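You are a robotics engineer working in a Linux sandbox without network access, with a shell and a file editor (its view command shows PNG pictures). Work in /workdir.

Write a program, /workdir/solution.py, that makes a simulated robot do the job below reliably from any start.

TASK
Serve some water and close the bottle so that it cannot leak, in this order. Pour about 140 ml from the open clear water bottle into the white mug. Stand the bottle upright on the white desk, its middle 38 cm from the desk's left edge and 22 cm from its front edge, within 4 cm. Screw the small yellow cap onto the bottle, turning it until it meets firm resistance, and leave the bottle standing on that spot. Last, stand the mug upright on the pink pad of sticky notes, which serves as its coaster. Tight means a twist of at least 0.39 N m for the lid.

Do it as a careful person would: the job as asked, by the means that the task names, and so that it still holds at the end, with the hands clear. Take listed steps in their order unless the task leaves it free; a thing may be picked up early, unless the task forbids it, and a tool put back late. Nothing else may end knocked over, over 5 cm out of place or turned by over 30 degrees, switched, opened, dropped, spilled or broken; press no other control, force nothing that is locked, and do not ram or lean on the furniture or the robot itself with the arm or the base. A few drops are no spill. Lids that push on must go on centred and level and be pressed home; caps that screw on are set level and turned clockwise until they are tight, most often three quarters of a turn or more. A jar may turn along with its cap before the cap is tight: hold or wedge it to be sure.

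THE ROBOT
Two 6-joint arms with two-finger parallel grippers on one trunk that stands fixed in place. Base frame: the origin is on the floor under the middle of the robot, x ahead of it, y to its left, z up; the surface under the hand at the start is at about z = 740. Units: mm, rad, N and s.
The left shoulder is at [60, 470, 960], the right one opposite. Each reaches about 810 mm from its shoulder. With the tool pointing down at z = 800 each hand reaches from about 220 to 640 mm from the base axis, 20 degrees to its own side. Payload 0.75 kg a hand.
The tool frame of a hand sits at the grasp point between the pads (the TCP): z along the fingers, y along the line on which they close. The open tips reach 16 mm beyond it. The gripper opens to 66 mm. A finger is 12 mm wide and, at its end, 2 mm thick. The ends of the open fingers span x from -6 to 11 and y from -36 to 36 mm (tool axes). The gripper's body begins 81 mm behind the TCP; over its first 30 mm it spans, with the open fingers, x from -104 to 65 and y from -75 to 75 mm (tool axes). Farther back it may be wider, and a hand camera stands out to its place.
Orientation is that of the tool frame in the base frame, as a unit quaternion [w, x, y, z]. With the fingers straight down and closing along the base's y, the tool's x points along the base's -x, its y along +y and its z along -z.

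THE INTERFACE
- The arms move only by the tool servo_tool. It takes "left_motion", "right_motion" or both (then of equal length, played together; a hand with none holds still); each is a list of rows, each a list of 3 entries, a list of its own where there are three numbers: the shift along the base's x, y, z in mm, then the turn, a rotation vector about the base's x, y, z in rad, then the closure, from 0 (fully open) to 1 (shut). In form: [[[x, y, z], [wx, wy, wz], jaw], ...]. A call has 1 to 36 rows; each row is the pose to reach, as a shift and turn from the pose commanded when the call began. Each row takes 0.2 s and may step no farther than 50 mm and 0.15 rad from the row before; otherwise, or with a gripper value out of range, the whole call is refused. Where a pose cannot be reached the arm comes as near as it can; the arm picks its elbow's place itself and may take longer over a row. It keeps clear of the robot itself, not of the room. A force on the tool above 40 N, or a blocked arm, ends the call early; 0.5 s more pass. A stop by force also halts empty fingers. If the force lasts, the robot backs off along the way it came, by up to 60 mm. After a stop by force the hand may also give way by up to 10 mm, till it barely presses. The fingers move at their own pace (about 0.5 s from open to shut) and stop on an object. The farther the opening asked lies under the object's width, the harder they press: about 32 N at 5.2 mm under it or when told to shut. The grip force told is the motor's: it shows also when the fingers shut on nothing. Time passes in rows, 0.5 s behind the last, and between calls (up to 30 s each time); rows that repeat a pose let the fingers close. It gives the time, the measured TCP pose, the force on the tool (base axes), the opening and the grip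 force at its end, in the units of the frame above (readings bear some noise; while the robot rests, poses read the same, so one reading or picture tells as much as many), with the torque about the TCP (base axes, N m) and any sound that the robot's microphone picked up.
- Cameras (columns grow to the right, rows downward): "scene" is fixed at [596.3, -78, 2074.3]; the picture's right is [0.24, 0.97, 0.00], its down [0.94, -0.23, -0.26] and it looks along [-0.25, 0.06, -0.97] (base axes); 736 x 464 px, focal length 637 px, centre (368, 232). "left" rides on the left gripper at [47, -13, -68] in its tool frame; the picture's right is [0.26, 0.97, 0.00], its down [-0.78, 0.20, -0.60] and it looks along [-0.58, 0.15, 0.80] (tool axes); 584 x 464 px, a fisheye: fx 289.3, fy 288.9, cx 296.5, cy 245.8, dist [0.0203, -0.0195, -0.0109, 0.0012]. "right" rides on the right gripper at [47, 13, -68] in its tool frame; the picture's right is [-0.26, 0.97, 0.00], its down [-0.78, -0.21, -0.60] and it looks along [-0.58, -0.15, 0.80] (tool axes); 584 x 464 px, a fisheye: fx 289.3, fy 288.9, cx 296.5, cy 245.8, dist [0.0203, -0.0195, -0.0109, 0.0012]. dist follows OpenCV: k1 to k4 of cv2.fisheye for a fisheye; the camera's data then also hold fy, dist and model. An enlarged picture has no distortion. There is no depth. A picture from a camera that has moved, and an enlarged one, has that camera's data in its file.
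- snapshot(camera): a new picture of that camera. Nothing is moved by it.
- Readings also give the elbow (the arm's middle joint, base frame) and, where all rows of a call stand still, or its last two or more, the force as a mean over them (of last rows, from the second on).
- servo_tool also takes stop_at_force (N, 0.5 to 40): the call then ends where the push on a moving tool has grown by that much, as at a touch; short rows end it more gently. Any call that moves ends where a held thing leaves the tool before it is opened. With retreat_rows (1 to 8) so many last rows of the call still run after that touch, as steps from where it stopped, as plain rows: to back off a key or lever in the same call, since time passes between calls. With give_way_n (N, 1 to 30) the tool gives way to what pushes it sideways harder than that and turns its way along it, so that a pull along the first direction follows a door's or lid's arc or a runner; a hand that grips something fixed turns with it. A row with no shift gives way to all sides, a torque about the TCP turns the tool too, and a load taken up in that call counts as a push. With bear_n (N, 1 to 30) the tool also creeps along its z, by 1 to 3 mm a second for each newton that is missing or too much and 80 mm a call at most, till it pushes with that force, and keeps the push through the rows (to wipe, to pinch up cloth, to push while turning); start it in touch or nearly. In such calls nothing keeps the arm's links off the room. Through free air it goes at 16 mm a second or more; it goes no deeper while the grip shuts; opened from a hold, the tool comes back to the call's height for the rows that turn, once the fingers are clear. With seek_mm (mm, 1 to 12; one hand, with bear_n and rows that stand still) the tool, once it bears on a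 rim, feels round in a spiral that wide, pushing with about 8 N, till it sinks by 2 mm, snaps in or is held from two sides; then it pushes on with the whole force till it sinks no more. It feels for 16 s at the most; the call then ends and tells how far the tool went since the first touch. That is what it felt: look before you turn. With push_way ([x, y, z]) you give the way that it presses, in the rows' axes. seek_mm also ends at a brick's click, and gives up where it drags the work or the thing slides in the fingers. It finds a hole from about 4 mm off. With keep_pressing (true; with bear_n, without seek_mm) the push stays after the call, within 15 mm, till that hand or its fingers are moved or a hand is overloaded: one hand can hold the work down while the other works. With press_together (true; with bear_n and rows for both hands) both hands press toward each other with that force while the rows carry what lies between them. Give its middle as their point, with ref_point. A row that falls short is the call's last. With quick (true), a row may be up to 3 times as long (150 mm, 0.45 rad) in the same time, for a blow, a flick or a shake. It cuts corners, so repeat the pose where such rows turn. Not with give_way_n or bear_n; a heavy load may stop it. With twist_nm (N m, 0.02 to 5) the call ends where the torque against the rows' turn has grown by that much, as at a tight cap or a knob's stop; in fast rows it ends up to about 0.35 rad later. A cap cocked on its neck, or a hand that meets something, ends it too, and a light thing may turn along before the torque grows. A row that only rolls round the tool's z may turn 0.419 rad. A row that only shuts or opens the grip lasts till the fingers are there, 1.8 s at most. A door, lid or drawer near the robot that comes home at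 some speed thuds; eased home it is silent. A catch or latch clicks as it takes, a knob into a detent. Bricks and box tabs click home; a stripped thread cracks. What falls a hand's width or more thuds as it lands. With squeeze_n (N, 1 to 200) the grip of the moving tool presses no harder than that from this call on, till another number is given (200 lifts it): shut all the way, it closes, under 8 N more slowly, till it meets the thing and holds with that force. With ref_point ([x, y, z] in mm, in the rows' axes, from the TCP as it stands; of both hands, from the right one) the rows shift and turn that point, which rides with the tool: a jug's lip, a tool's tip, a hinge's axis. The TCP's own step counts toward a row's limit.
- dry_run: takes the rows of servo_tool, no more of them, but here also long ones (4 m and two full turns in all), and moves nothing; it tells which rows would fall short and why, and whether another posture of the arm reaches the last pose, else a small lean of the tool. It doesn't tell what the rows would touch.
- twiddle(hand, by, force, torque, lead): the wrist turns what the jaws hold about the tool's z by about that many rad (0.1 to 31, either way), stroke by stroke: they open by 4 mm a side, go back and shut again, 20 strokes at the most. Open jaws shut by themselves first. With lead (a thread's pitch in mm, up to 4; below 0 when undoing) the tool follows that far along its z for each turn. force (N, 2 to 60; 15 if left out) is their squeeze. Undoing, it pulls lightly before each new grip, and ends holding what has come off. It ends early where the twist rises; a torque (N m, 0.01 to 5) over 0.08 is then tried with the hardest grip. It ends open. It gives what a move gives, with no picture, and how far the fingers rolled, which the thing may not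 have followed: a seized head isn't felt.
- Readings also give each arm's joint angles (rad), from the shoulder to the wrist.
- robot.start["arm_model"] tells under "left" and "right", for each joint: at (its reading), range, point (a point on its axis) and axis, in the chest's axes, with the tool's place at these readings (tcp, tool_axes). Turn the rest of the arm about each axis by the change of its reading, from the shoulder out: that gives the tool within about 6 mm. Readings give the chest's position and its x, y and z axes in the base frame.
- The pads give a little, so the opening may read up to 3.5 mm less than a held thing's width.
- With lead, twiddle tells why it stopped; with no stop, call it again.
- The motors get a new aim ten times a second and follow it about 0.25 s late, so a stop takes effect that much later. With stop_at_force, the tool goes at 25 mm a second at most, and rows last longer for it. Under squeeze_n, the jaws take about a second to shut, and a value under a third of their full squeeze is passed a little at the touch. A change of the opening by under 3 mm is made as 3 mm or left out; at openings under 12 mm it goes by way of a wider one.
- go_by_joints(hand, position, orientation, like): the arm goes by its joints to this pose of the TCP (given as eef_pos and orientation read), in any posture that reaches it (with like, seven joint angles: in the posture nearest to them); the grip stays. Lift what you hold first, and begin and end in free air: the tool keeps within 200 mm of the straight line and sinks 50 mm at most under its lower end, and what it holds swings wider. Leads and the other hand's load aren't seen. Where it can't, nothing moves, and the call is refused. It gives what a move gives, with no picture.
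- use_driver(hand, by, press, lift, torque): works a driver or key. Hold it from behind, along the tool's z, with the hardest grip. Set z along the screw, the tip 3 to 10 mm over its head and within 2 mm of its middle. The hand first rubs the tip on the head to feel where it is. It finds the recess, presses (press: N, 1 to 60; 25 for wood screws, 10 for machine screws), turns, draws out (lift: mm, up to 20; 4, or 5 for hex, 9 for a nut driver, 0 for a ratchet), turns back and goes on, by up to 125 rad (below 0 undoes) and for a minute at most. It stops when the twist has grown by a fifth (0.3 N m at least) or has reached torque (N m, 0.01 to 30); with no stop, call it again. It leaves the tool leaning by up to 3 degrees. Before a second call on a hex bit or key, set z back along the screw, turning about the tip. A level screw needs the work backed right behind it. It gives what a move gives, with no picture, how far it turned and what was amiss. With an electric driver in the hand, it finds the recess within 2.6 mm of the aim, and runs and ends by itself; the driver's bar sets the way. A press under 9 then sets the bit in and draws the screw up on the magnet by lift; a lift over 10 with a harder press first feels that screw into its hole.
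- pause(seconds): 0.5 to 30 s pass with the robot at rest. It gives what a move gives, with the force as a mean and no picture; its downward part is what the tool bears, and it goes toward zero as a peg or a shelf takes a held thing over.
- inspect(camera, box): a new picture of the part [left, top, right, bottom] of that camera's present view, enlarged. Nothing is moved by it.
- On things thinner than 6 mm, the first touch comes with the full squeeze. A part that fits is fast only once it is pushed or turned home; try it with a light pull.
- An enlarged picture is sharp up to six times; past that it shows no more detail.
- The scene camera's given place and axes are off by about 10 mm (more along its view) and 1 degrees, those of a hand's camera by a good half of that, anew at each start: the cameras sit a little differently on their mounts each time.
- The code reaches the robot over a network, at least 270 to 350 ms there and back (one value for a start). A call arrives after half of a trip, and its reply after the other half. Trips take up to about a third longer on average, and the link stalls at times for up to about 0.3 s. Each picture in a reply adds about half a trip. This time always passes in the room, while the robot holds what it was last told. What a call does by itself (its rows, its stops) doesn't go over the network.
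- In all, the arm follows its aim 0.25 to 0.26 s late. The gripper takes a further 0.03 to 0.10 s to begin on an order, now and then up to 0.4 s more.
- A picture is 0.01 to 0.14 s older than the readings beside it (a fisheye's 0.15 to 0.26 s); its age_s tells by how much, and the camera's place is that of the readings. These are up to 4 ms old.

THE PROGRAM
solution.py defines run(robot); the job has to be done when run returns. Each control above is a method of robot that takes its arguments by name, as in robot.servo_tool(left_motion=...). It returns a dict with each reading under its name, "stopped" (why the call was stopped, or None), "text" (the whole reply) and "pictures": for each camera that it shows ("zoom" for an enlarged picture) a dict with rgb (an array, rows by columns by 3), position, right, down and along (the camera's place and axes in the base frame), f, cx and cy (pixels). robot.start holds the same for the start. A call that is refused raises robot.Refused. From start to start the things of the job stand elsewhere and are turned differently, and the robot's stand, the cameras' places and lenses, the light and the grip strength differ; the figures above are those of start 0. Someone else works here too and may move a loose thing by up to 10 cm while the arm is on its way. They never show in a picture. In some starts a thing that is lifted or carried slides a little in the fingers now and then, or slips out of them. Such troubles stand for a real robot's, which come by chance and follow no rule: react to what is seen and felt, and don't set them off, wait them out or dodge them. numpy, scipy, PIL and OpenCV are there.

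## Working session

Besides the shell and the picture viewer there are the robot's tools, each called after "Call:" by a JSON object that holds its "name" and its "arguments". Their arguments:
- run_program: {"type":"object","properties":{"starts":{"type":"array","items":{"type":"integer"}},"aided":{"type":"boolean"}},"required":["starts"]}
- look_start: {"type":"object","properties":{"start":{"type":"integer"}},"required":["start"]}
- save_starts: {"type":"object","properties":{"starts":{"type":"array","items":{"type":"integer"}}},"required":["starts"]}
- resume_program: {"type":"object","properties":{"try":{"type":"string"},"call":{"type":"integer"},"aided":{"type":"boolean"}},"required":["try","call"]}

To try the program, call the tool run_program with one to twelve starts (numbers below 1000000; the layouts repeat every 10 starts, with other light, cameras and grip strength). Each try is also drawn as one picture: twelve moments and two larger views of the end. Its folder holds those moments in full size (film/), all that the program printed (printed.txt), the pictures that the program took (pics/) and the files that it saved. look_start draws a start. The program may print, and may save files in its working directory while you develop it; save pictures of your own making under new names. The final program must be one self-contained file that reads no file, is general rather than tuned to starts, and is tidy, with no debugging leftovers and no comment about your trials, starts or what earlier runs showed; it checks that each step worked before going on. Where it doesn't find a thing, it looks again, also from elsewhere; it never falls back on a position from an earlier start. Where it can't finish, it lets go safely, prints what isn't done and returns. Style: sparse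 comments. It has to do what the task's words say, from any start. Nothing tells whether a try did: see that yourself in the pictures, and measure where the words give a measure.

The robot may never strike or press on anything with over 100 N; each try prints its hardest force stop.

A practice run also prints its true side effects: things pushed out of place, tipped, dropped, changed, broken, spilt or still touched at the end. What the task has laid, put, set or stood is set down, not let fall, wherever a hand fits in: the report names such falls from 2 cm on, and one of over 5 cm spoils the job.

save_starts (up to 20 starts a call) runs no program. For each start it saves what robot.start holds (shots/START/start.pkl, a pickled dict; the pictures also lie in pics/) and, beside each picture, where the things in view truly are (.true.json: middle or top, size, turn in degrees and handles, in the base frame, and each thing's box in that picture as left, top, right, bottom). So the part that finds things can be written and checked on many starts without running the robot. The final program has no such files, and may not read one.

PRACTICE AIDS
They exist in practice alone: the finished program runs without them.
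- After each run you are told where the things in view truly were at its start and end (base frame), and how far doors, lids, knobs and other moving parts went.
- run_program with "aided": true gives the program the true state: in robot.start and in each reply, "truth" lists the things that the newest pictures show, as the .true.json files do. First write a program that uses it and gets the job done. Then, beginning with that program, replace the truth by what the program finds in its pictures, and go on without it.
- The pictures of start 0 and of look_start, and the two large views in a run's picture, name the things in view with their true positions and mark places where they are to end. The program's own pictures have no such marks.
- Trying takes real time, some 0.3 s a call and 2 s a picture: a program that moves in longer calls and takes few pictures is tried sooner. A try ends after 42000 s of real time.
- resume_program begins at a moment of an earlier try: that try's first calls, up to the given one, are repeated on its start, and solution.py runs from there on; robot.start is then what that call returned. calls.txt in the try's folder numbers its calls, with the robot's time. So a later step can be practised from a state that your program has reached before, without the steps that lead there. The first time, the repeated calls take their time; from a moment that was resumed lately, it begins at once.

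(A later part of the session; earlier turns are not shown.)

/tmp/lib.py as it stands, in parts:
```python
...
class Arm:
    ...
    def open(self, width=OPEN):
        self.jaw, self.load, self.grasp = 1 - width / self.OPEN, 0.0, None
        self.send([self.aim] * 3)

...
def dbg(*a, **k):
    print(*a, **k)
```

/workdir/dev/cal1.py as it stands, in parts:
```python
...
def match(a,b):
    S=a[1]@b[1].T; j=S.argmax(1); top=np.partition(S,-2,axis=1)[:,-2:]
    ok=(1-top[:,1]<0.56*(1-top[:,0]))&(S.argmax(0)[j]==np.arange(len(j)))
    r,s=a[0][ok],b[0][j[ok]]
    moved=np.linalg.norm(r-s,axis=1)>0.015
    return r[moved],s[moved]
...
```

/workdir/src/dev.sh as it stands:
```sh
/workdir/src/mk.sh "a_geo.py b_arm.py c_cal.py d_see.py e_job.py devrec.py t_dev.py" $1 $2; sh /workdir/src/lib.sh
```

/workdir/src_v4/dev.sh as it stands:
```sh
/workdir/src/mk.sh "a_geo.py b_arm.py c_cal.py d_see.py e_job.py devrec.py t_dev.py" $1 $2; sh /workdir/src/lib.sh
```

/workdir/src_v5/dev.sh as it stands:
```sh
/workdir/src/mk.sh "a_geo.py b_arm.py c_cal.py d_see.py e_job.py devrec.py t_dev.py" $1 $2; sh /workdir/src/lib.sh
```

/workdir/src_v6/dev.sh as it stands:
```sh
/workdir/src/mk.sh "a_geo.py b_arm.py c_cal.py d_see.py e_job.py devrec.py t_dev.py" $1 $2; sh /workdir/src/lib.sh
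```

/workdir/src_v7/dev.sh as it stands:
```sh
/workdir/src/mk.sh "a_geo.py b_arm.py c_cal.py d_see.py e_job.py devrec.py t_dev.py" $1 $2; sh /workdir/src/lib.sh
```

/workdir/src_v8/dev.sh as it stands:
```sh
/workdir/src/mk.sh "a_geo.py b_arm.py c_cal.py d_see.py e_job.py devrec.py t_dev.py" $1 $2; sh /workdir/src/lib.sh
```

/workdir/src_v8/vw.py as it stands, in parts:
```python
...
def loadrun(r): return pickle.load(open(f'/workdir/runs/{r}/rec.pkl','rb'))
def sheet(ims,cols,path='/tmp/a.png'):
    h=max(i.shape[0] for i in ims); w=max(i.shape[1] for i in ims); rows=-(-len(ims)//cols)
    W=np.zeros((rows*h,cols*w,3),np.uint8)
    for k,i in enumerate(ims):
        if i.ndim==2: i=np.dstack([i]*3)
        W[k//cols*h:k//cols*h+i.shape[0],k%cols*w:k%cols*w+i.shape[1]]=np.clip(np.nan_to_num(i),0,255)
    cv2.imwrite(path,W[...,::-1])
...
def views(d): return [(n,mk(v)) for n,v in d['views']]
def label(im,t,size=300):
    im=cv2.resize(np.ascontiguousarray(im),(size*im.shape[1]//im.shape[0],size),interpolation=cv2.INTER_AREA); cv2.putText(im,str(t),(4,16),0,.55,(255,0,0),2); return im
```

View /tmp/a.png

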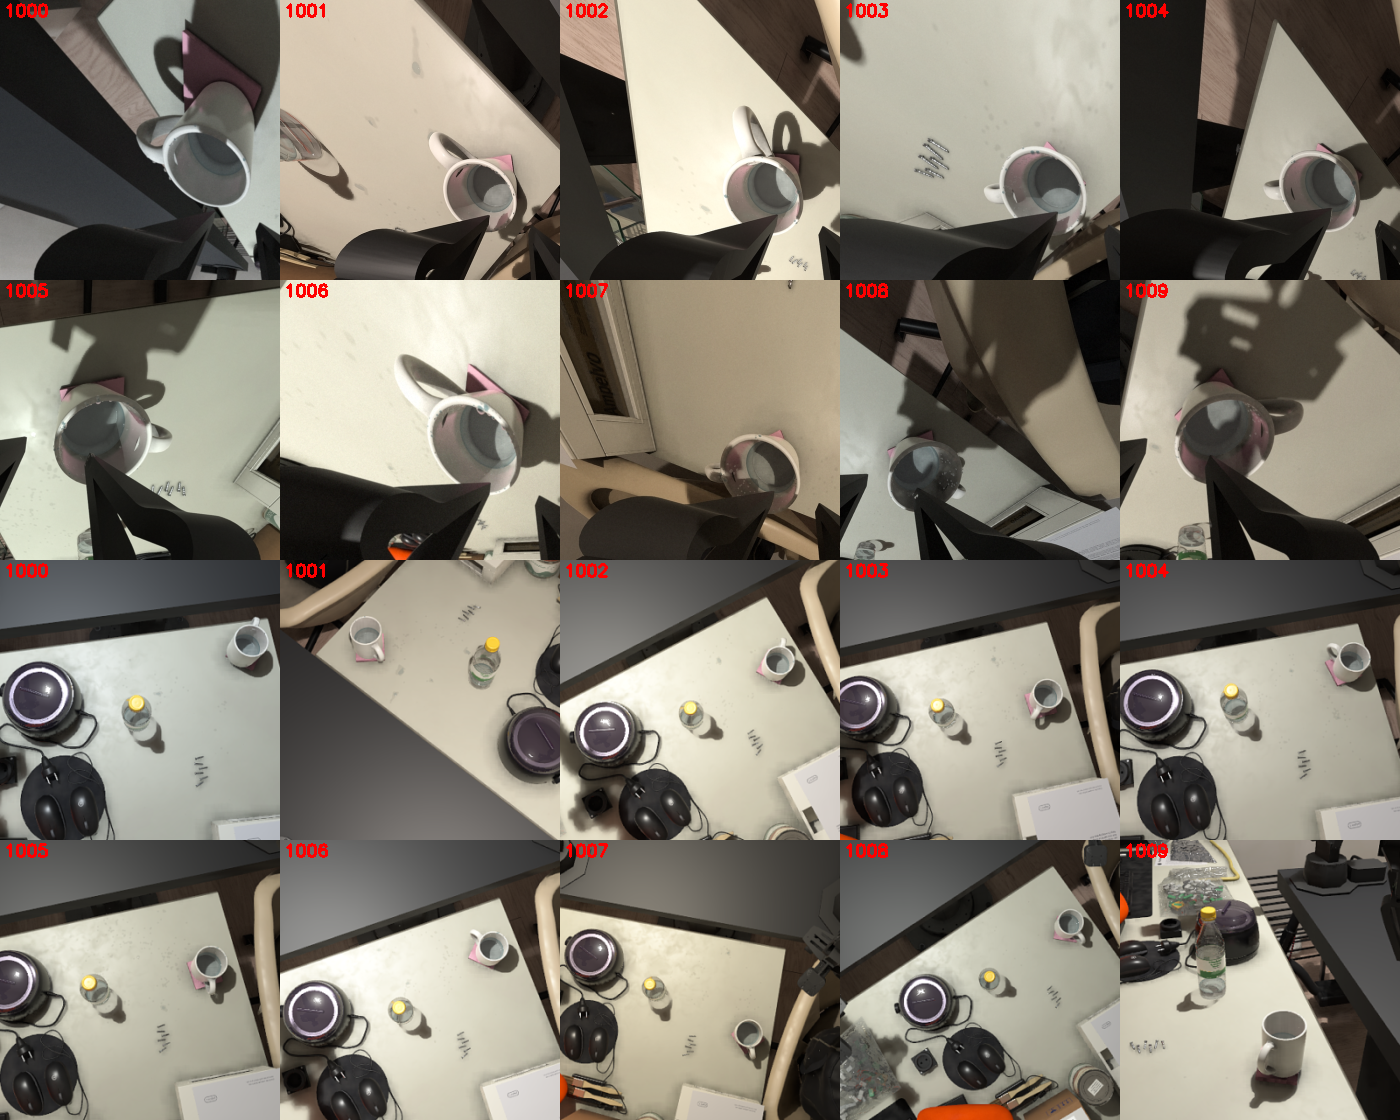

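Call:
{"name": "run_program", "arguments": {"starts": [48210,7351,912462,30573,5684,120795,66806,2917,803128,41239]}}

```text
start 48210: the program ran to its end; ended at 435 s after 228 calls; force stops 0; side effects: none; picture: runs/041_start48210/film.png
truly, at the start (base frame, mm): water bottle middle [574.0, -49.0, 846.0], turned 119.0 degrees; mug middle [430.0, 32.0, 787.0], turned -179.0 degrees; white desk top top [580.0, -550.0, 740.0], turned -90.0 degrees; sticky notes middle [283.0, 219.0, 745.0], turned 142.0 degrees; wax heater lid middle [346.0, -294.0, 847.0], turned -90.0 degrees; lid middle [300.0, -140.0, 746.0], turned -90.0 degrees; wax heater middle [346.0, -294.0, 783.0], turned -90.0 degrees; heater dial middle [312.0, -382.0, 786.0], turned to 0.0 degrees (shut 0.0, open 240.0); wax heater cord middle [431.0, -308.0, 747.0]; wax heater plug middle [507.0, -297.0, 760.0], turned -72.0 degrees
truly, at the end (base frame, mm): water bottle middle [414.0, -86.0, 846.0], turned 121.0 degrees; mug middle [286.0, 208.0, 797.0], turned -109.0 degrees; white desk top top [580.0, -550.0, 740.0], turned -90.0 degrees; sticky notes middle [283.0, 219.0, 745.0], turned 142.0 degrees; wax heater lid middle [346.0, -294.0, 847.0], turned -90.0 degrees; heater dial middle [312.0, -382.0, 786.0], turned to 0.0 degrees (shut 0.0, open 240.0); wax heater middle [346.0, -294.0, 783.0], turned -90.0 degrees; lid middle [414.0, -86.0, 950.0], turned 136.0 degrees; wax heater cord middle [431.0, -308.0, 747.0]; bag of terminals middle [397.0, -636.0, 787.0], turned -90.0 degrees; wax heater plug middle [507.0, -297.0, 760.0], turned -72.0 degrees
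truly, parts that move: heater dial turns from 0 (shut) to 240 (open) degrees: 0 at the start, 0 to 0 on the way, 0 at the end; carton flap turns from 0 (shut) to 170 (open) degrees: 26.9 at the start, 26.9 to 26.9 on the way, 26.9 at the end
The mug holds about 146 ml.
The cap resists with 0.58 N m after 266 degrees.
Done.

start 7351: the program ran to its end; ended at 1082 s after 459 calls; force stops 0; side effects: water bottle/cap was dropped, not set down; picture: runs/041_start7351/film.png
truly, at the start (base frame, mm): water bottle middle [468.0, -136.0, 846.0], turned -86.0 degrees; mug middle [375.0, 53.0, 787.0], turned -170.0 degrees; sticky notes middle [305.0, 196.0, 745.0], turned 42.0 degrees; wax heater lid middle [346.0, -294.0, 847.0], turned -90.0 degrees; wax heater middle [346.0, -294.0, 783.0], turned -90.0 degrees; lid middle [300.0, -140.0, 746.0], turned -90.0 degrees; heater dial middle [312.0, -382.0, 786.0], turned to 0.0 degrees (shut 0.0, open 240.0); wax heater cord middle [431.0, -308.0, 747.0]; wax heater plug middle [507.0, -297.0, 760.0], turned -72.0 degrees
truly, at the end (base frame, mm): water bottle middle [421.0, -84.0, 846.0], turned -47.0 degrees; mug middle [375.0, 53.0, 787.0], turned -170.0 degrees; white desk top top [580.0, -550.0, 740.0], turned -90.0 degrees; sticky notes middle [305.0, 196.0, 745.0], turned 42.0 degrees; wax heater lid middle [346.0, -294.0, 847.0], turned -90.0 degrees; heater dial middle [312.0, -382.0, 786.0], turned to 0.0 degrees (shut 0.0, open 240.0); wax heater middle [346.0, -294.0, 783.0], turned -90.0 degrees; bag of terminals middle [397.0, -636.0, 787.0], turned -90.0 degrees; wax heater cord middle [432.0, -308.0, 747.0]; wax heater plug middle [507.0, -298.0, 760.0], turned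 -72.0 degrees
truly, parts that move: heater dial turns from 0 (shut) to 240 (open) degrees: 0 at the start, 0 to 0 on the way, 0 at the end; carton flap turns from 0 (shut) to 170 (open) degrees: 26.9 at the start, 26.9 to 26.9 on the way, 26.9 at the end; space key slides from 0 (shut) to 3 (open) mm: -0 at the start, -0 to -0 on the way, -0 at the end
The mug holds about 135 ml.
Trouble while closing the bottle: the cap didn't go on the neck
Trouble while closing the bottle: the cap has slid in the fingers
Trouble while closing the bottle: the cap didn't go on the neck
Trouble while closing the bottle: stopped in row 25 (right hand): the held thing left the tool; the commanded pose is now the measured one
Trouble while closing the bottle: there is no room to take the cap
Trouble while closing the bottle: there is no room to take the cap
Not done: closing the bottle, letting go of the bottle, standing the mug on the pad, clearing the hands

start 912462: the program ran to its end; ended at 480 s after 246 calls; force stops 0; side effects: none; picture: runs/041_start912462/film.png
truly, at the start (base frame, mm): water bottle middle [581.0, -142.0, 846.0], turned 94.0 degrees; mug middle [359.0, -26.0, 787.0], turned 159.0 degrees; white desk top top [580.0, -600.0, 740.0], turned -90.0 degrees; sticky notes middle [398.0, 156.0, 745.0], turned 32.0 degrees; wax heater lid middle [346.0, -344.0, 847.0], turned -90.0 degrees; lid middle [300.0, -190.0, 746.0], turned -90.0 degrees; wax heater middle [346.0, -344.0, 783.0], turned -90.0 degrees; heater dial middle [312.0, -432.0, 786.0], turned to 0.0 degrees (shut 0.0, open 240.0); wax heater cord middle [431.0, -358.0, 747.0]; wax heater plug middle [506.0, -347.0, 760.0], turned -72.0 degrees
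truly, at the end (base frame, mm): water bottle middle [420.0, -124.0, 846.0], turned 66.0 degrees; mug middle [391.0, 166.0, 797.0], turned 134.0 degrees; white desk top top [580.0, -600.0, 740.0], turned -90.0 degrees; sticky notes middle [398.0, 156.0, 745.0], turned 32.0 degrees; wax heater lid middle [346.0, -344.0, 847.0], turned -90.0 degrees; heater dial middle [312.0, -432.0, 786.0], turned to 0.0 degrees (shut 0.0, open 240.0); lid middle [420.0, -124.0, 950.0], turned 140.0 degrees; wax heater middle [346.0, -344.0, 783.0], turned -90.0 degrees; wax heater cord middle [431.0, -358.0, 747.0]; wax heater plug middle [506.0, -347.0, 760.0], turned -72.0 degrees; bag of terminals middle [397.0, -686.0, 787.0], turned -90.0 degrees
truly, parts that move: heater dial turns from 0 (shut) to 240 (open) degrees: 0 at the start, 0 to 0 on the way, 0 at the end; carton flap turns from 0 (shut) to 170 (open) degrees: 26.9 at the start, 26.9 to 26.9 on the way, 26.9 at the end
The mug holds about 142 ml.
The cap resists with 0.62 N m after 271 degrees.
Done.

start 30573: the program ran to its end; ended at 417 s after 220 calls; force stops 0; side effects: none; picture: runs/041_start30573/film.png
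truly, at the start (base frame, mm): water bottle middle [596.0, -137.0, 846.0], turned -10.0 degrees; mug middle [346.0, 20.0, 787.0], turned -109.0 degrees; white desk top top [580.0, -600.0, 740.0], turned -90.0 degrees; sticky notes middle [448.0, 153.0, 745.0], turned 92.0 degrees; wax heater lid middle [346.0, -344.0, 847.0], turned -90.0 degrees; lid middle [300.0, -190.0, 746.0], turned -90.0 degrees; wax heater middle [346.0, -344.0, 783.0], turned -90.0 degrees; heater dial middle [312.0, -432.0, 786.0], turned to 0.0 degrees (shut 0.0, open 240.0); wax heater cord middle [431.0, -358.0, 747.0]; wax heater plug middle [507.0, -347.0, 760.0], turned -72.0 degrees
truly, at the end (base frame, mm): water bottle middle [427.0, -128.0, 846.0], turned 3.0 degrees; mug middle [450.0, 142.0, 797.0], turned -55.0 degrees; sticky notes middle [448.0, 153.0, 745.0], turned 92.0 degrees; wax heater lid middle [346.0, -344.0, 847.0], turned -90.0 degrees; heater dial middle [312.0, -432.0, 786.0], turned to 0.0 degrees (shut 0.0, open 240.0); lid middle [427.0, -128.0, 950.0], turned 147.0 degrees; wax heater middle [346.0, -344.0, 783.0], turned -90.0 degrees; wax heater cord middle [431.0, -358.0, 747.0]; wax heater plug middle [507.0, -347.0, 760.0], turned -72.0 degrees; bag of terminals middle [397.0, -686.0, 787.0], turned -90.0 degrees
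truly, parts that move: heater dial turns from 0 (shut) to 240 (open) degrees: 0 at the start, 0 to 0 on the way, 0 at the end; carton flap turns from 0 (shut) to 170 (open) degrees: 26.9 at the start, 26.9 to 26.9 on the way, 26.9 at the end
The mug holds about 148 ml.
The cap resists with 0.57 N m after 262 degrees.
Done.

start 5684: the program ran to its end; ended at 417 s after 229 calls; force stops 0; side effects: none; picture: runs/041_start5684/film.png
truly, at the start (base frame, mm): water bottle middle [606.0, -20.0, 846.0], turned 177.0 degrees; mug middle [388.0, 100.0, 787.0], turned -126.0 degrees; white desk top top [580.0, -500.0, 740.0], turned -90.0 degrees; sticky notes middle [330.0, 268.0, 745.0], turned 102.0 degrees; wax heater lid middle [346.0, -244.0, 847.0], turned -90.0 degrees; lid middle [300.0, -90.0, 746.0], turned -90.0 degrees; wax heater middle [346.0, -244.0, 783.0], turned -90.0 degrees; heater dial middle [312.0, -332.0, 786.0], turned to 0.0 degrees (shut 0.0, open 240.0); wax heater cord middle [431.0, -258.0, 747.0]; wax heater plug middle [507.0, -247.0, 760.0], turned -72.0 degrees
truly, at the end (base frame, mm): water bottle middle [405.0, -45.0, 846.0], turned 160.0 degrees; mug middle [322.0, 265.0, 797.0], turned -138.0 degrees; white desk top top [580.0, -500.0, 740.0], turned -90.0 degrees; sticky notes middle [330.0, 268.0, 745.0], turned 103.0 degrees; wax heater lid middle [346.0, -244.0, 847.0], turned -90.0 degrees; heater dial middle [312.0, -332.0, 786.0], turned to 0.0 degrees (shut 0.0, open 240.0); bag of terminals middle [397.0, -586.0, 787.0], turned -90.0 degrees; wax heater middle [346.0, -244.0, 783.0], turned -90.0 degrees; lid middle [405.0, -45.0, 950.0], turned 119.0 degrees; wax heater cord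 middle [431.0, -258.0, 747.0]; wax heater plug middle [507.0, -247.0, 760.0], turned -72.0 degrees
truly, parts that move: heater dial turns from 0 (shut) to 240 (open) degrees: 0 at the start, 0 to 0 on the way, 0 at the end; carton flap turns from 0 (shut) to 170 (open) degrees: 26.9 at the start, 26.9 to 26.9 on the way, 26.9 at the end
The mug holds about 142 ml.
The cap resists with 0.62 N m after 274 degrees.
Done.

start 120795: the program ran to its end; ended at 421 s after 222 calls; force stops 0; side effects: none; picture: runs/041_start120795/film.png
truly, at the start (base frame, mm): water bottle middle [582.0, -73.0, 846.0], turned -170.0 degrees; mug middle [396.0, 21.0, 787.0], turned -11.0 degrees; sticky notes middle [416.0, 201.0, 745.0], turned -176.0 degrees; wax heater lid middle [346.0, -294.0, 847.0], turned -90.0 degrees; lid middle [300.0, -140.0, 746.0], turned -90.0 degrees; wax heater middle [346.0, -294.0, 783.0], turned -90.0 degrees; heater dial middle [312.0, -382.0, 786.0], turned to 0.0 degrees (shut 0.0, open 240.0); wax heater cord middle [431.0, -308.0, 747.0]; wax heater plug middle [507.0, -297.0, 760.0], turned -72.0 degrees; mouse middle [608.0, -226.0, 761.0], turned -82.0 degrees; round mouse mat middle [575.0, -273.0, 741.0], turned -90.0 degrees; mouse cord middle [630.0, -186.0, 752.0]
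truly, at the end (base frame, mm): water bottle middle [418.0, -88.0, 846.0], turned -157.0 degrees; mug middle [425.0, 198.0, 797.0], turned -10.0 degrees; white desk top top [580.0, -550.0, 740.0], turned -90.0 degrees; sticky notes middle [416.0, 201.0, 745.0], turned -176.0 degrees; wax heater lid middle [346.0, -294.0, 847.0], turned -90.0 degrees; heater dial middle [312.0, -382.0, 786.0], turned to 0.0 degrees (shut 0.0, open 240.0); wax heater middle [346.0, -294.0, 783.0], turned -90.0 degrees; lid middle [418.0, -88.0, 950.0], turned 137.0 degrees; bag of terminals middle [397.0, -636.0, 787.0], turned -90.0 degrees; wax heater cord middle [431.0, -308.0, 747.0]; wax heater plug middle [507.0, -297.0, 760.0], turned -72.0 degrees
truly, parts that move: heater dial turns from 0 (shut) to 240 (open) degrees: 0 at the start, 0 to 0 on the way, 0 at the end; carton flap turns from 0 (shut) to 170 (open) degrees: 26.9 at the start, 26.9 to 26.9 on the way, 26.9 at the end
The mug holds about 142 ml.
The cap resists with 0.64 N m after 274 degrees.
Done.

start 66806: the program ran to its end; ended at 416 s after 219 calls; force stops 0; side effects: none; picture: runs/041_start66806/film.png
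truly, at the start (base frame, mm): water bottle middle [503.0, -165.0, 846.0], turned -2.0 degrees; mug middle [284.0, -34.0, 787.0], turned 166.0 degrees; white desk top top [580.0, -600.0, 740.0], turned -90.0 degrees; sticky notes middle [337.0, 152.0, 745.0], turned -45.0 degrees; wax heater lid middle [346.0, -344.0, 847.0], turned -90.0 degrees; wax heater middle [346.0, -344.0, 783.0], turned -90.0 degrees; heater dial middle [312.0, -432.0, 786.0], turned to 0.0 degrees (shut 0.0, open 240.0); wax heater cord middle [431.0, -358.0, 747.0]; wax heater plug middle [506.0, -347.0, 760.0], turned -72.0 degrees; lid middle [300.0, -190.0, 746.0], turned -90.0 degrees; round mouse mat middle [575.0, -323.0, 741.0], turned -90.0 degrees; mouse middle [608.0, -276.0, 761.0], turned -82.0 degrees; silver striped mouse middle [615.0, -353.0, 761.0], turned -76.0 degrees; mouse cord middle [630.0, -236.0, 752.0]; screw middle [528.0, 5.0, 742.0], turned -83.0 degrees; screw middle [542.0, 1.0, 742.0], turned -100.0 degrees
truly, at the end (base frame, mm): water bottle middle [429.0, -128.0, 846.0], turned 23.0 degrees; mug middle [329.0, 149.0, 797.0], turned -147.0 degrees; sticky notes middle [337.0, 152.0, 745.0], turned -45.0 degrees; wax heater lid middle [346.0, -344.0, 847.0], turned -90.0 degrees; heater dial middle [312.0, -432.0, 786.0], turned to 0.0 degrees (shut 0.0, open 240.0); lid middle [429.0, -128.0, 950.0], turned 145.0 degrees; wax heater middle [346.0, -344.0, 783.0], turned -90.0 degrees; wax heater cord middle [431.0, -358.0, 747.0]; wax heater plug middle [506.0, -347.0, 760.0], turned -72.0 degrees; bag of terminals middle [397.0, -686.0, 787.0], turned -90.0 degrees
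truly, parts that move: heater dial turns from 0 (shut) to 240 (open) degrees: 0 at the start, 0 to 0 on the way, 0 at the end; carton flap turns from 0 (shut) to 170 (open) degrees: 26.9 at the start, 26.9 to 26.9 on the way, 26.9 at the end
The mug holds about 146 ml.
The cap resists with 0.57 N m after 262 degrees.
Done.

start 2917: the program ran to its end; ended at 487 s after 242 calls; force stops 0; side effects: none; picture: runs/041_start2917/film.png
truly, at the start (base frame, mm): water bottle middle [561.0, -19.0, 846.0], turned 86.0 degrees; mug middle [332.0, 101.0, 787.0], turned -97.0 degrees; white desk top top [580.0, -550.0, 740.0], turned -90.0 degrees; sticky notes middle [498.0, 224.0, 745.0], turned -134.0 degrees; bag of terminals middle [397.0, -636.0, 787.0], turned -90.0 degrees; clear zip bag middle [377.0, -842.0, 749.0], its own corners [[275.0, -768.0, 744.0], [263.0, -887.0, 741.0], [468.0, -931.0, 740.0], [479.0, -814.0, 779.0]], 74% lying open; stiff cable offcut middle [320.0, -1025.0, 769.0], turned -90.0 degrees; right alt key middle [633.0, -734.0, 764.0], slid to -0.0 (shut 0.0, open 3.0); space key middle [632.0, -667.0, 764.0], slid to -0.0 (shut 0.0, open 3.0); right fn key middle [634.0, -756.0, 764.0], slid to -0.0 (shut 0.0, open 3.0); menu key middle [634.0, -778.0, 764.0], slid to -0.0 (shut 0.0, open 3.0); heater dial middle [312.0, -382.0, 786.0], turned to 0.0 degrees (shut 0.0, open 240.0); right ctrl key middle [634.0, -801.0, 764.0], slid to -0.0 (shut 0.0, open 3.0); alt key middle [631.0, -599.0, 764.0], slid to -0.0 (shut 0.0, open 3.0); m key middle [651.0, -698.0, 764.0], slid to -0.0 (shut 0.0, open 3.0); comma key middle [651.0, -717.0, 764.0], slid to -0.0 (shut 0.0, open 3.0)
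truly, at the end (base frame, mm): water bottle middle [419.0, -83.0, 846.0], turned 46.0 degrees; mug middle [485.0, 225.0, 797.0], turned -142.0 degrees; white desk top top [580.0, -550.0, 740.0], turned -90.0 degrees; sticky notes middle [498.0, 224.0, 745.0], turned -134.0 degrees; wax heater lid middle [346.0, -294.0, 847.0], turned -90.0 degrees; heater dial middle [312.0, -382.0, 786.0], turned to 0.0 degrees (shut 0.0, open 240.0); wax heater middle [346.0, -294.0, 783.0], turned -90.0 degrees; lid middle [419.0, -83.0, 950.0], turned 146.0 degrees; wax heater cord middle [431.0, -308.0, 747.0]; bag of terminals middle [397.0, -636.0, 787.0], turned -90.0 degrees; wax heater plug middle [506.0, -297.0, 760.0], turned -72.0 degrees
truly, parts that move: right alt key slides from 0 (shut) to 3 (open) mm: -0 at the start, -0 to -0 on the way, -0 at the end; space key slides from 0 (shut) to 3 (open) mm: -0 at the start, -0 to -0 on the way, -0 at the end; right fn key slides from 0 (shut) to 3 (open) mm: -0 at the start, -0 to -0 on the way, -0 at the end; menu key slides from 0 (shut) to 3 (open) mm: -0 at the start, -0 to -0 on the way, -0 at the end; heater dial turns from 0 (shut) to 240 (open) degrees: 0 at the start, 0 to 0 on the way, 0 at the end; right ctrl key slides from 0 (shut) to 3 (open) mm: -0 at the start, -0 to -0 on the way, -0 at the end; alt key slides from 0 (shut) to 3 (open) mm: -0 at the start, -0 to -0 on the way, -0 at the end; m key slides from 0 (shut) to 3 (open) mm: -0 at the start, -0 to -0 on the way, -0 at the end
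The mug holds about 140 ml.
The cap resists with 0.63 N m after 266 degrees.
Trouble while standing the mug on the pad: stopped in row 11 (left hand): the held thing left the tool; the commanded pose is now the measured one
Done.

start 803128: the program ran to its end; ended at 467 s after 228 calls; force stops 0; side effects: none; picture: runs/041_start803128/film.png
truly, at the start (base frame, mm): water bottle middle [611.0, -23.0, 846.0], turned 83.0 degrees; mug middle [368.0, 129.0, 787.0], turned -1.0 degrees; white desk top top [630.0, -500.0, 740.0], turned -90.0 degrees; sticky notes middle [452.0, 261.0, 745.0], turned -134.0 degrees; bag of terminals middle [447.0, -586.0, 787.0], turned -90.0 degrees; clear zip bag middle [427.0, -792.0, 749.0], its own corners [[325.0, -718.0, 744.0], [313.0, -837.0, 741.0], [518.0, -881.0, 740.0], [529.0, -764.0, 779.0]], 74% lying open; stiff cable offcut middle [370.0, -975.0, 769.0], turned -90.0 degrees; lid middle [350.0, -90.0, 746.0], turned -90.0 degrees; screw middle [578.0, 105.0, 742.0], turned -83.0 degrees; screw middle [592.0, 101.0, 742.0], turned -100.0 degrees; screw middle [603.0, 110.0, 742.0], turned -88.0 degrees; screw middle [613.0, 98.0, 742.0], turned -95.0 degrees; right alt key middle [683.0, -684.0, 764.0], slid to -0.0 (shut 0.0, open 3.0); right fn key middle [684.0, -706.0, 764.0], slid to -0.0 (shut 0.0, open 3.0); menu key middle [684.0, -728.0, 764.0], slid to -0.0 (shut 0.0, open 3.0); instruction sheet middle [478.0, -985.0, 740.0], its own corners [[381.0, -901.0, 740.0], [366.0, -1048.0, 740.0], [574.0, -1070.0, 740.0], [590.0, -922.0, 740.0]], 100% lying open
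truly, at the end (base frame, mm): water bottle middle [455.0, -44.0, 846.0], turned 58.0 degrees; mug middle [463.0, 264.0, 797.0], turned 2.0 degrees; white desk top top [630.0, -500.0, 740.0], turned -90.0 degrees; sticky notes middle [452.0, 261.0, 745.0], turned -133.0 degrees; wax heater lid middle [396.0, -244.0, 847.0], turned -90.0 degrees; heater dial middle [362.0, -332.0, 786.0], turned to 0.0 degrees (shut 0.0, open 240.0); bag of terminals middle [447.0, -586.0, 787.0], turned -90.0 degrees; wax heater middle [396.0, -244.0, 783.0], turned -90.0 degrees; lid middle [455.0, -44.0, 950.0], turned 102.0 degrees; wax heater cord middle [481.0, -258.0, 747.0]
truly, parts that move: right alt key slides from 0 (shut) to 3 (open) mm: -0 at the start, -0 to -0 on the way, -0 at the end; right fn key slides from 0 (shut) to 3 (open) mm: -0 at the start, -0 to -0 on the way, -0 at the end; menu key slides from 0 (shut) to 3 (open) mm: -0 at the start, -0 to -0 on the way, -0 at the end; right ctrl key slides from 0 (shut) to 3 (open) mm: -0 at the start, -0 to -0 on the way, -0 at the end; space key slides from 0 (shut) to 3 (open) mm: -0 at the start, -0 to -0 on the way, -0 at the end; heater dial turns from 0 (shut) to 240 (open) degrees: 0 at the start, 0 to 0 on the way, 0 at the end; left arrow key slides from 0 (shut) to 3 (open) mm: -0 at the start, -0 to -0 on the way, -0 at the end; carton flap turns from 0 (shut) to 170 (open) degrees: 26.9 at the start, 26.9 to 26.9 on the way, 26.9 at the end
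The mug holds about 136 ml.
The cap resists with 0.57 N m after 285 degrees.
Done.

start 41239: the program ran to its end; ended at 487 s after 255 calls; force stops 0; side effects: none; picture: runs/041_start41239/film.png
truly, at the start (base frame, mm): water bottle middle [624.0, -82.0, 846.0], turned -151.0 degrees; mug middle [553.0, 161.0, 787.0], turned 31.0 degrees; white desk top top [630.0, -550.0, 740.0], turned -90.0 degrees; sticky notes middle [367.0, 155.0, 745.0], turned -21.0 degrees; wax heater lid middle [396.0, -294.0, 847.0], turned -90.0 degrees; lid middle [350.0, -140.0, 746.0], turned -90.0 degrees; wax heater middle [396.0, -294.0, 783.0], turned -90.0 degrees; heater dial middle [362.0, -382.0, 786.0], turned to 0.0 degrees (shut 0.0, open 240.0); wax heater cord middle [481.0, -308.0, 747.0]; wax heater plug middle [557.0, -297.0, 760.0], turned -72.0 degrees; screw middle [613.0, 48.0, 742.0], turned -95.0 degrees
truly, at the end (base frame, mm): water bottle middle [455.0, -96.0, 847.0], turned -166.0 degrees; mug middle [374.0, 171.0, 797.0], turned 43.0 degrees; white desk top top [630.0, -550.0, 740.0], turned -90.0 degrees; sticky notes middle [367.0, 155.0, 745.0], turned -21.0 degrees; wax heater lid middle [396.0, -294.0, 847.0], turned -90.0 degrees; heater dial middle [362.0, -382.0, 786.0], turned to 0.0 degrees (shut 0.0, open 240.0); wax heater middle [396.0, -294.0, 783.0], turned -90.0 degrees; lid middle [455.0, -96.0, 950.0], turned 122.0 degrees; bag of terminals middle [447.0, -636.0, 787.0], turned -90.0 degrees; wax heater cord middle [481.0, -308.0, 747.0]
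truly, parts that move: heater dial turns from 0 (shut) to 240 (open) degrees: 0 at the start, 0 to 0 on the way, 0 at the end; carton flap turns from 0 (shut) to 170 (open) degrees: 26.9 at the start, 26.9 to 26.9 on the way, 26.9 at the end
The mug holds about 140 ml.
The cap resists with 0.56 N m after 261 degrees.
Done.
```

```bash
cd /workdir; md5sum solution.py; cp solution.py /workdir/src_v8/final_19of20.py; rm -rf src_v9; cp -r src src_v9; ls runs/041_start7351/pics | grep zoom.png | tr '\n' ' '; echo; sed -n '125,200p' runs/041_start7351/calls.txt | awk '{printf "%s:%s:%s ", $1,$2,$4}'
```

```text
5f8a522b069cbb5efd586983f16ac2ff  solution.py
057_zoom.png 059_zoom.png 068_zoom.png 070_zoom.png 071_zoom.png 076_zoom.png 078_zoom.png 080_zoom.png 082_zoom.png 085_zoom.png 087_zoom.png 089_zoom.png 091_zoom.png 093_zoom.png 095_zoom.png 098_zoom.png 100_zoom.png 102_zoom.png 104_zoom.png 106_zoom.png 109_zoom.png 111_zoom.png 113_zoom.png 115_zoom.png 117_zoom.png 119_zoom.png 122_zoom.png 124_zoom.png 126_zoom.png 128_zoom.png 130_zoom.png 132_zoom.png 135_zoom.png 137_zoom.png 139_zoom.png 142_zoom.png 161_zoom.png 163_zoom.png 166_zoom.png 175_zoom.png 177_zoom.png 188_zoom.png 220_zoom.png 222_zoom.png 231_zoom.png 233_zoom.png 242_zoom.png 246_zoom.png 294_zoom.png 297_zoom.png 315_zoom.png 318_zoom.png 320_zoom.png 329_zoom.png 331_zoom.png 339_zoom.png 393_zoom.png 395_zoom.png 405_zoom.png 407_zoom.png 448_zoom.png 458_zoom.png 469_zoom.png 
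125:213.7:servo_tool 126:215.1:servo_tool 127:216.7:servo_tool 128:218.4:servo_tool 129:219.8:servo_tool 130:221.3:servo_tool 131:222.7:servo_tool 132:224.2:servo_tool 133:225.6:servo_tool 134:226.9:servo_tool 135:228.4:servo_tool 136:232.3:servo_tool 137:232.6:inspect 138:239.1:servo_tool 139:239.4:inspect 140:241.6:servo_tool 141:241.9:inspect 142:243.5:servo_tool 143:245.2:servo_tool 144:246.5:servo_tool 145:248.7:servo_tool 146:252.0:servo_tool 147:256.0:servo_tool 148:260.7:servo_tool 149:261.0:inspect 150:263.6:servo_tool 151:263.9:inspect 152:265.8:servo_tool 153:267.1:servo_tool 154:268.3:servo_tool 155:271.1:servo_tool 156:273.3:servo_tool 157:281.6:servo_tool 158:284.0:servo_tool 159:286.1:servo_tool 160:286.5:inspect 161:289.5:servo_tool 162:290.8:servo_tool 163:292.0:servo_tool 164:293.2:servo_tool 165:295.8:servo_tool 166:313.0:servo_tool 167:314.2:servo_tool 168:322.5:servo_tool 169:326.2:servo_tool 170:327.2:go_by_joints 171:328.5:servo_tool 172:330.0:servo_tool 173:333.1:servo_tool 174:338.3:servo_tool 175:346.5:servo_tool 176:348.1:servo_tool 177:349.5:servo_tool 178:351.0:servo_tool 179:352.5:servo_tool 180:353.9:servo_tool 181:355.4:servo_tool 182:356.9:servo_tool 183:358.1:servo_tool 184:359.8:servo_tool 185:363.0:servo_tool 186:367.1:servo_tool 187:371.1:servo_tool 188:371.5:inspect 189:373.9:servo_tool 190:374.3:inspect 191:376.0:servo_tool 192:377.7:servo_tool 193:378.9:servo_tool 194:381.1:servo_tool 195:384.4:servo_tool 196:388.5:servo_tool 197:393.2:servo_tool 198:393.5:inspect 199:396.0:servo_tool 200:396.3:inspect 
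```

View /workdir/runs/041_start7351/film.png

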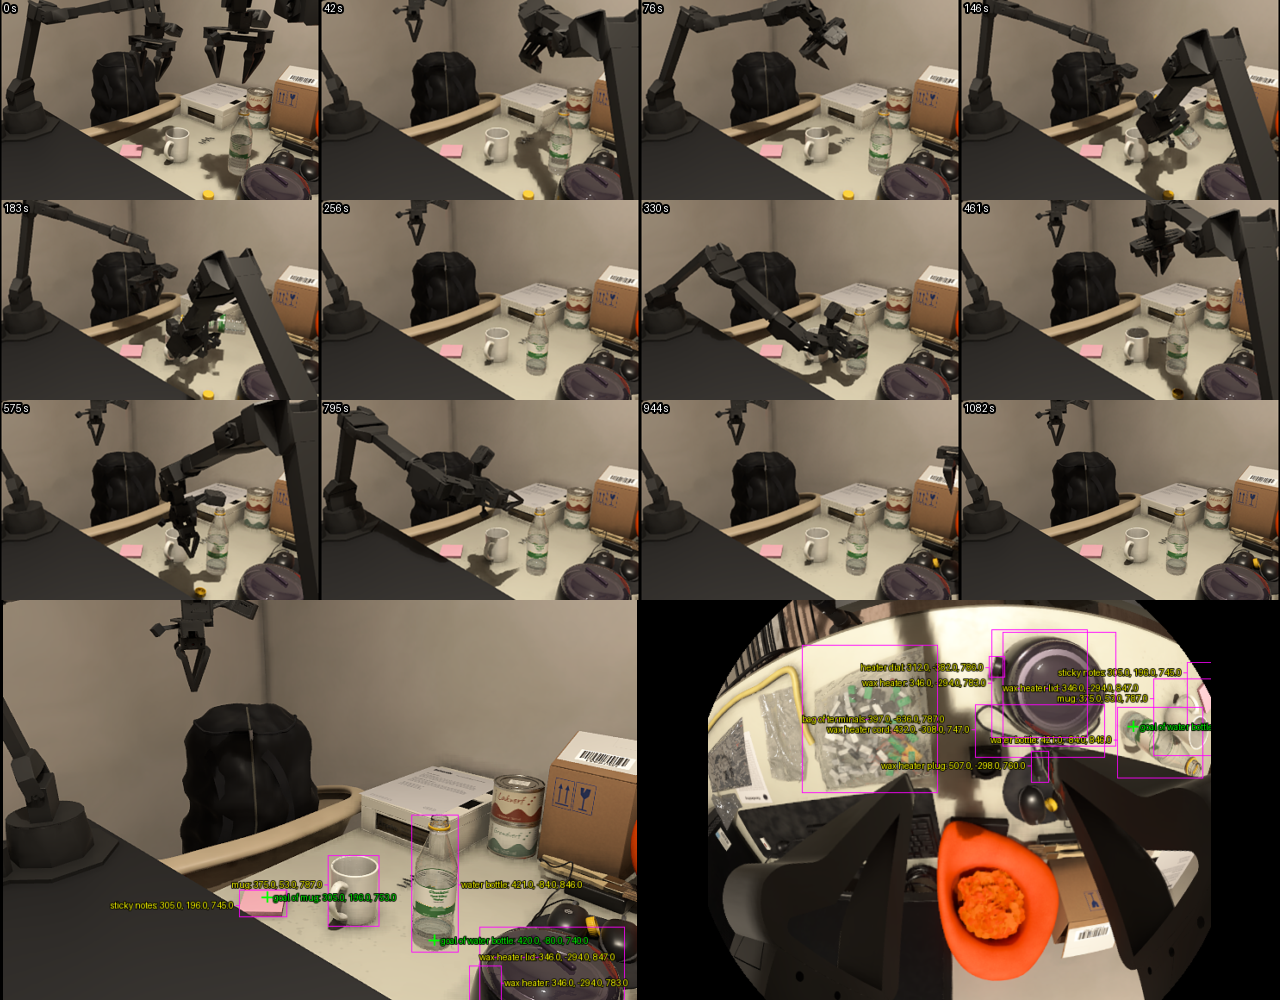

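```bash
cd /workdir; sh src/dev.sh; wc -l solution.py
```

```text
1557 solution.py
```

Call:
{"name": "run_program", "arguments": {"starts": [7351,41239], "aided": true}}

```text
start 7351: the program ran to its end; ended at 415 s after 222 calls; force stops 0; side effects: none; picture: runs/042_start7351/film.png
truly, at the start (base frame, mm): water bottle middle [468.0, -136.0, 846.0], turned -86.0 degrees; mug middle [375.0, 53.0, 787.0], turned -170.0 degrees; sticky notes middle [305.0, 196.0, 745.0], turned 42.0 degrees; wax heater lid middle [346.0, -294.0, 847.0], turned -90.0 degrees; wax heater middle [346.0, -294.0, 783.0], turned -90.0 degrees; lid middle [300.0, -140.0, 746.0], turned -90.0 degrees; heater dial middle [312.0, -382.0, 786.0], turned to 0.0 degrees (shut 0.0, open 240.0); wax heater cord middle [431.0, -308.0, 747.0]; wax heater plug middle [507.0, -297.0, 760.0], turned -72.0 degrees
truly, at the end (base frame, mm): water bottle middle [420.0, -85.0, 846.0], turned -33.0 degrees; mug middle [294.0, 196.0, 797.0], turned -159.0 degrees; white desk top top [580.0, -550.0, 740.0], turned -90.0 degrees; sticky notes middle [305.0, 196.0, 745.0], turned 42.0 degrees; wax heater lid middle [346.0, -294.0, 847.0], turned -90.0 degrees; heater dial middle [312.0, -382.0, 786.0], turned to 0.0 degrees (shut 0.0, open 240.0); wax heater middle [346.0, -294.0, 783.0], turned -90.0 degrees; lid middle [420.0, -85.0, 950.0], turned 149.0 degrees; bag of terminals middle [397.0, -636.0, 787.0], turned -90.0 degrees; wax heater cord middle [431.0, -308.0, 747.0]; wax heater plug middle [507.0, -297.0, 760.0], turned -72.0 degrees
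truly, parts that move: heater dial turns from 0 (shut) to 240 (open) degrees: 0 at the start, 0 to 0 on the way, 0 at the end; carton flap turns from 0 (shut) to 170 (open) degrees: 26.9 at the start, 26.9 to 26.9 on the way, 26.9 at the end
The mug holds about 146 ml.
The cap resists with 0.59 N m after 262 degrees.
Done.

start 41239: the program ran to its end; ended at 479 s after 257 calls; force stops 0; side effects: none; picture: runs/042_start41239/film.png
truly, at the start (base frame, mm): water bottle middle [624.0, -82.0, 846.0], turned -151.0 degrees; mug middle [553.0, 161.0, 787.0], turned 31.0 degrees; white desk top top [630.0, -550.0, 740.0], turned -90.0 degrees; sticky notes middle [367.0, 155.0, 745.0], turned -21.0 degrees; wax heater lid middle [396.0, -294.0, 847.0], turned -90.0 degrees; lid middle [350.0, -140.0, 746.0], turned -90.0 degrees; wax heater middle [396.0, -294.0, 783.0], turned -90.0 degrees; heater dial middle [362.0, -382.0, 786.0], turned to 0.0 degrees (shut 0.0, open 240.0); wax heater cord middle [481.0, -308.0, 747.0]; wax heater plug middle [557.0, -297.0, 760.0], turned -72.0 degrees; screw middle [613.0, 48.0, 742.0], turned -95.0 degrees
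truly, at the end (base frame, mm): water bottle middle [459.0, -90.0, 846.0], turned -168.0 degrees; mug middle [372.0, 169.0, 797.0], turned 41.0 degrees; white desk top top [630.0, -550.0, 740.0], turned -90.0 degrees; sticky notes middle [367.0, 155.0, 745.0], turned -21.0 degrees; wax heater lid middle [396.0, -294.0, 847.0], turned -90.0 degrees; heater dial middle [362.0, -382.0, 786.0], turned to 0.0 degrees (shut 0.0, open 240.0); wax heater middle [396.0, -294.0, 783.0], turned -90.0 degrees; lid middle [459.0, -90.0, 950.0], turned 133.0 degrees; bag of terminals middle [447.0, -636.0, 787.0], turned -90.0 degrees; wax heater cord middle [481.0, -308.0, 747.0]
truly, parts that move: heater dial turns from 0 (shut) to 240 (open) degrees: 0 at the start, 0 to 0 on the way, 0 at the end; carton flap turns from 0 (shut) to 170 (open) degrees: 26.9 at the start, 26.9 to 26.9 on the way, 26.9 at the end
The mug holds about 138 ml.
The cap resists with 0.58 N m after 271 degrees.
Done.
```

```bash
cd /workdir; grep -E "calibration|\] (bottle|mug|cap) |look (right|left) (bottle|cap)|took|align|pressed|felt" runs/042_start7351/dbg.txt | cut -c1-150; python3 /tmp/st.py 037 038 039 042 | sed 's/ sb.* ac/ ac/; s/dry.*slide//' ; cat runs/041_start7351/pics/188_zoom.json | tr -d ' \n' | cut -c1-400; python3 - <<'E'
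import sys,glob; sys.path.insert(0,'/workdir/src')
from vw import *
ims=[label(cv2.imread(f'/workdir/runs/041_start7351/pics/{n}_zoom.png')[...,::-1],n,440) for n in (188,242,246,339)]
d=loadrun('042_start7351')
import re
n=[int(re.match(r'\[(\d+)',l)[1]) for l in open('/workdir/runs/042_start7351/dbg.txt') if 'align' in l]
ims+=[label(v.rgb,'rerun',440) for k,v in views(d) if k in n]
sheet(ims,3)
E
```

```text
[42] calibration 0.6853744090285191 6557
[42] bottle [ 464.22 -132.51  943.76] 0.59
[42] mug [389.16  57.72 839.51] 0.52
[42] cap [ 298.82 -137.47  750.5 ] 0.77
[44] look right bottle [ 458.84 -128.46  947.53] [-5.38  4.05  3.77] 0.93 True
[46] look right bottle [ 464.08 -131.47  945.86] [ 5.24 -3.01  2.09] 0.94 True
[50] took bottle 58.2 [ 1.63  0.22 -1.31] -25.141062794174697 -0.45399049973954675
[137] look right bottle [417.53 -84.18 944.78] [1.49 1.93 1.26] 0.96 True
[139] look right cap [ 298.13 -137.16  750.5 ] [-0.69  0.31  0.  ] 0.9 False
[141] look right cap [ 298.06 -138.24  750.5 ] [-0.07 -1.07  0.  ] 0.89 False
[147] took cap 30.5 [ 0.82  1.04 -2.4 ] 74.31364435483596 -1.0
[151] look left bottle [417.45 -84.53 945.14] [-0.08 -0.35  1.61] 0.9 True
[153] look left bottle [418.98 -84.78 944.78] [ 1.53 -0.26  1.26] 0.95 True
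[158] took bottle 56.2 [ 1.08 -0.34 -0.91] -17.17190785913305 -0.25881904510252074
[162] align [-2.4   0.76 -5.76] 0.86 [-0.16 -0.4   0.  ] 0.54
[166] pressed [ 0.42 -0.9   0.35] [19.8, 20.8, 7.4]
[198] took mug 4.1 [0.02 0.2  0.14] -50.0 -1.0
start224 ac0.90 ar0.45  [1] 262:0.64 ['p-0.51'] []
start226 ac0.84 ar0.46  [1] 262:0.56 ['p-1.14'] []
start228 ac0.89 ar0.42  [0] 297:0.65 ['p6.', 'p6.15', 'f0.05'] []
start243 ac0.90 ar0.38  [2] 267:0.6 ['p-1.04'] []
start249 ac0.81 ar0.38  [0] 270:0.66 ['p-0.86'] []
start267 ac0.82 ar0.50  [1] 261:0.65 ['p6.16', 'f-0.3'] ['None', 'None', 'None']
start271 ac0.81 ar0.44  [1] 262:0.6 ['p-0.31'] []
start38 ac0.89 ar0.42  [0] 309:0.66 ['p-0.66'] ['None']
start207 ac0.80 ar0.10  [4] None [] []
start213 ac0.83 ar0.46  [-19, 0] 276:0.63 ['p2.75'] ['None']
start229 ac0.90 ar0.42  [1] 270:0.62 ['p-0.19'] ['None']
start232 ac0.89 ar0.45  [1, 0] 262:0.55 ['p-0.05'] ['None']
start240 sb0.50 sm0.55 sc0.80 h0.79 lb0.09 sl0.64 lm0.95 g0.78  [2] None [] []
start266 ac0.86 ar0.45  [-26, 2] 260:0.57 ['p-0.84'] ['None']
start207 ac0.83 ar0.50  [1] 581:0.58 ['p1.88'] ['None']
start214 ac0.90 ar0.42  [1] 271:0.63 ['p-1.52'] ['None']
start235 ac0.83 ar0.48  [2] 266:0.56 ['p0.1'] ['None']
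start240 ac0.82 ar0.43  [1] 269:0.67 ['p-1.14'] ['None']
start41239 ac0.87 ar0.46  [0] 271:0.58 ['p-0.93'] []
start7351 ac0.86 ar0.54  [2] 262:0.59 ['p0.35'] []
{"position":[447.7,-83.0,1047.8],"right":[0.1522,-0.9883,0.004],"down":[-0.8051,-0.1217,0.5806],"along":[-0.5733,-0.0916,-0.8143],"f":469.8,"cx":291.8,"cy":499.9,"age_s":0.228}
```

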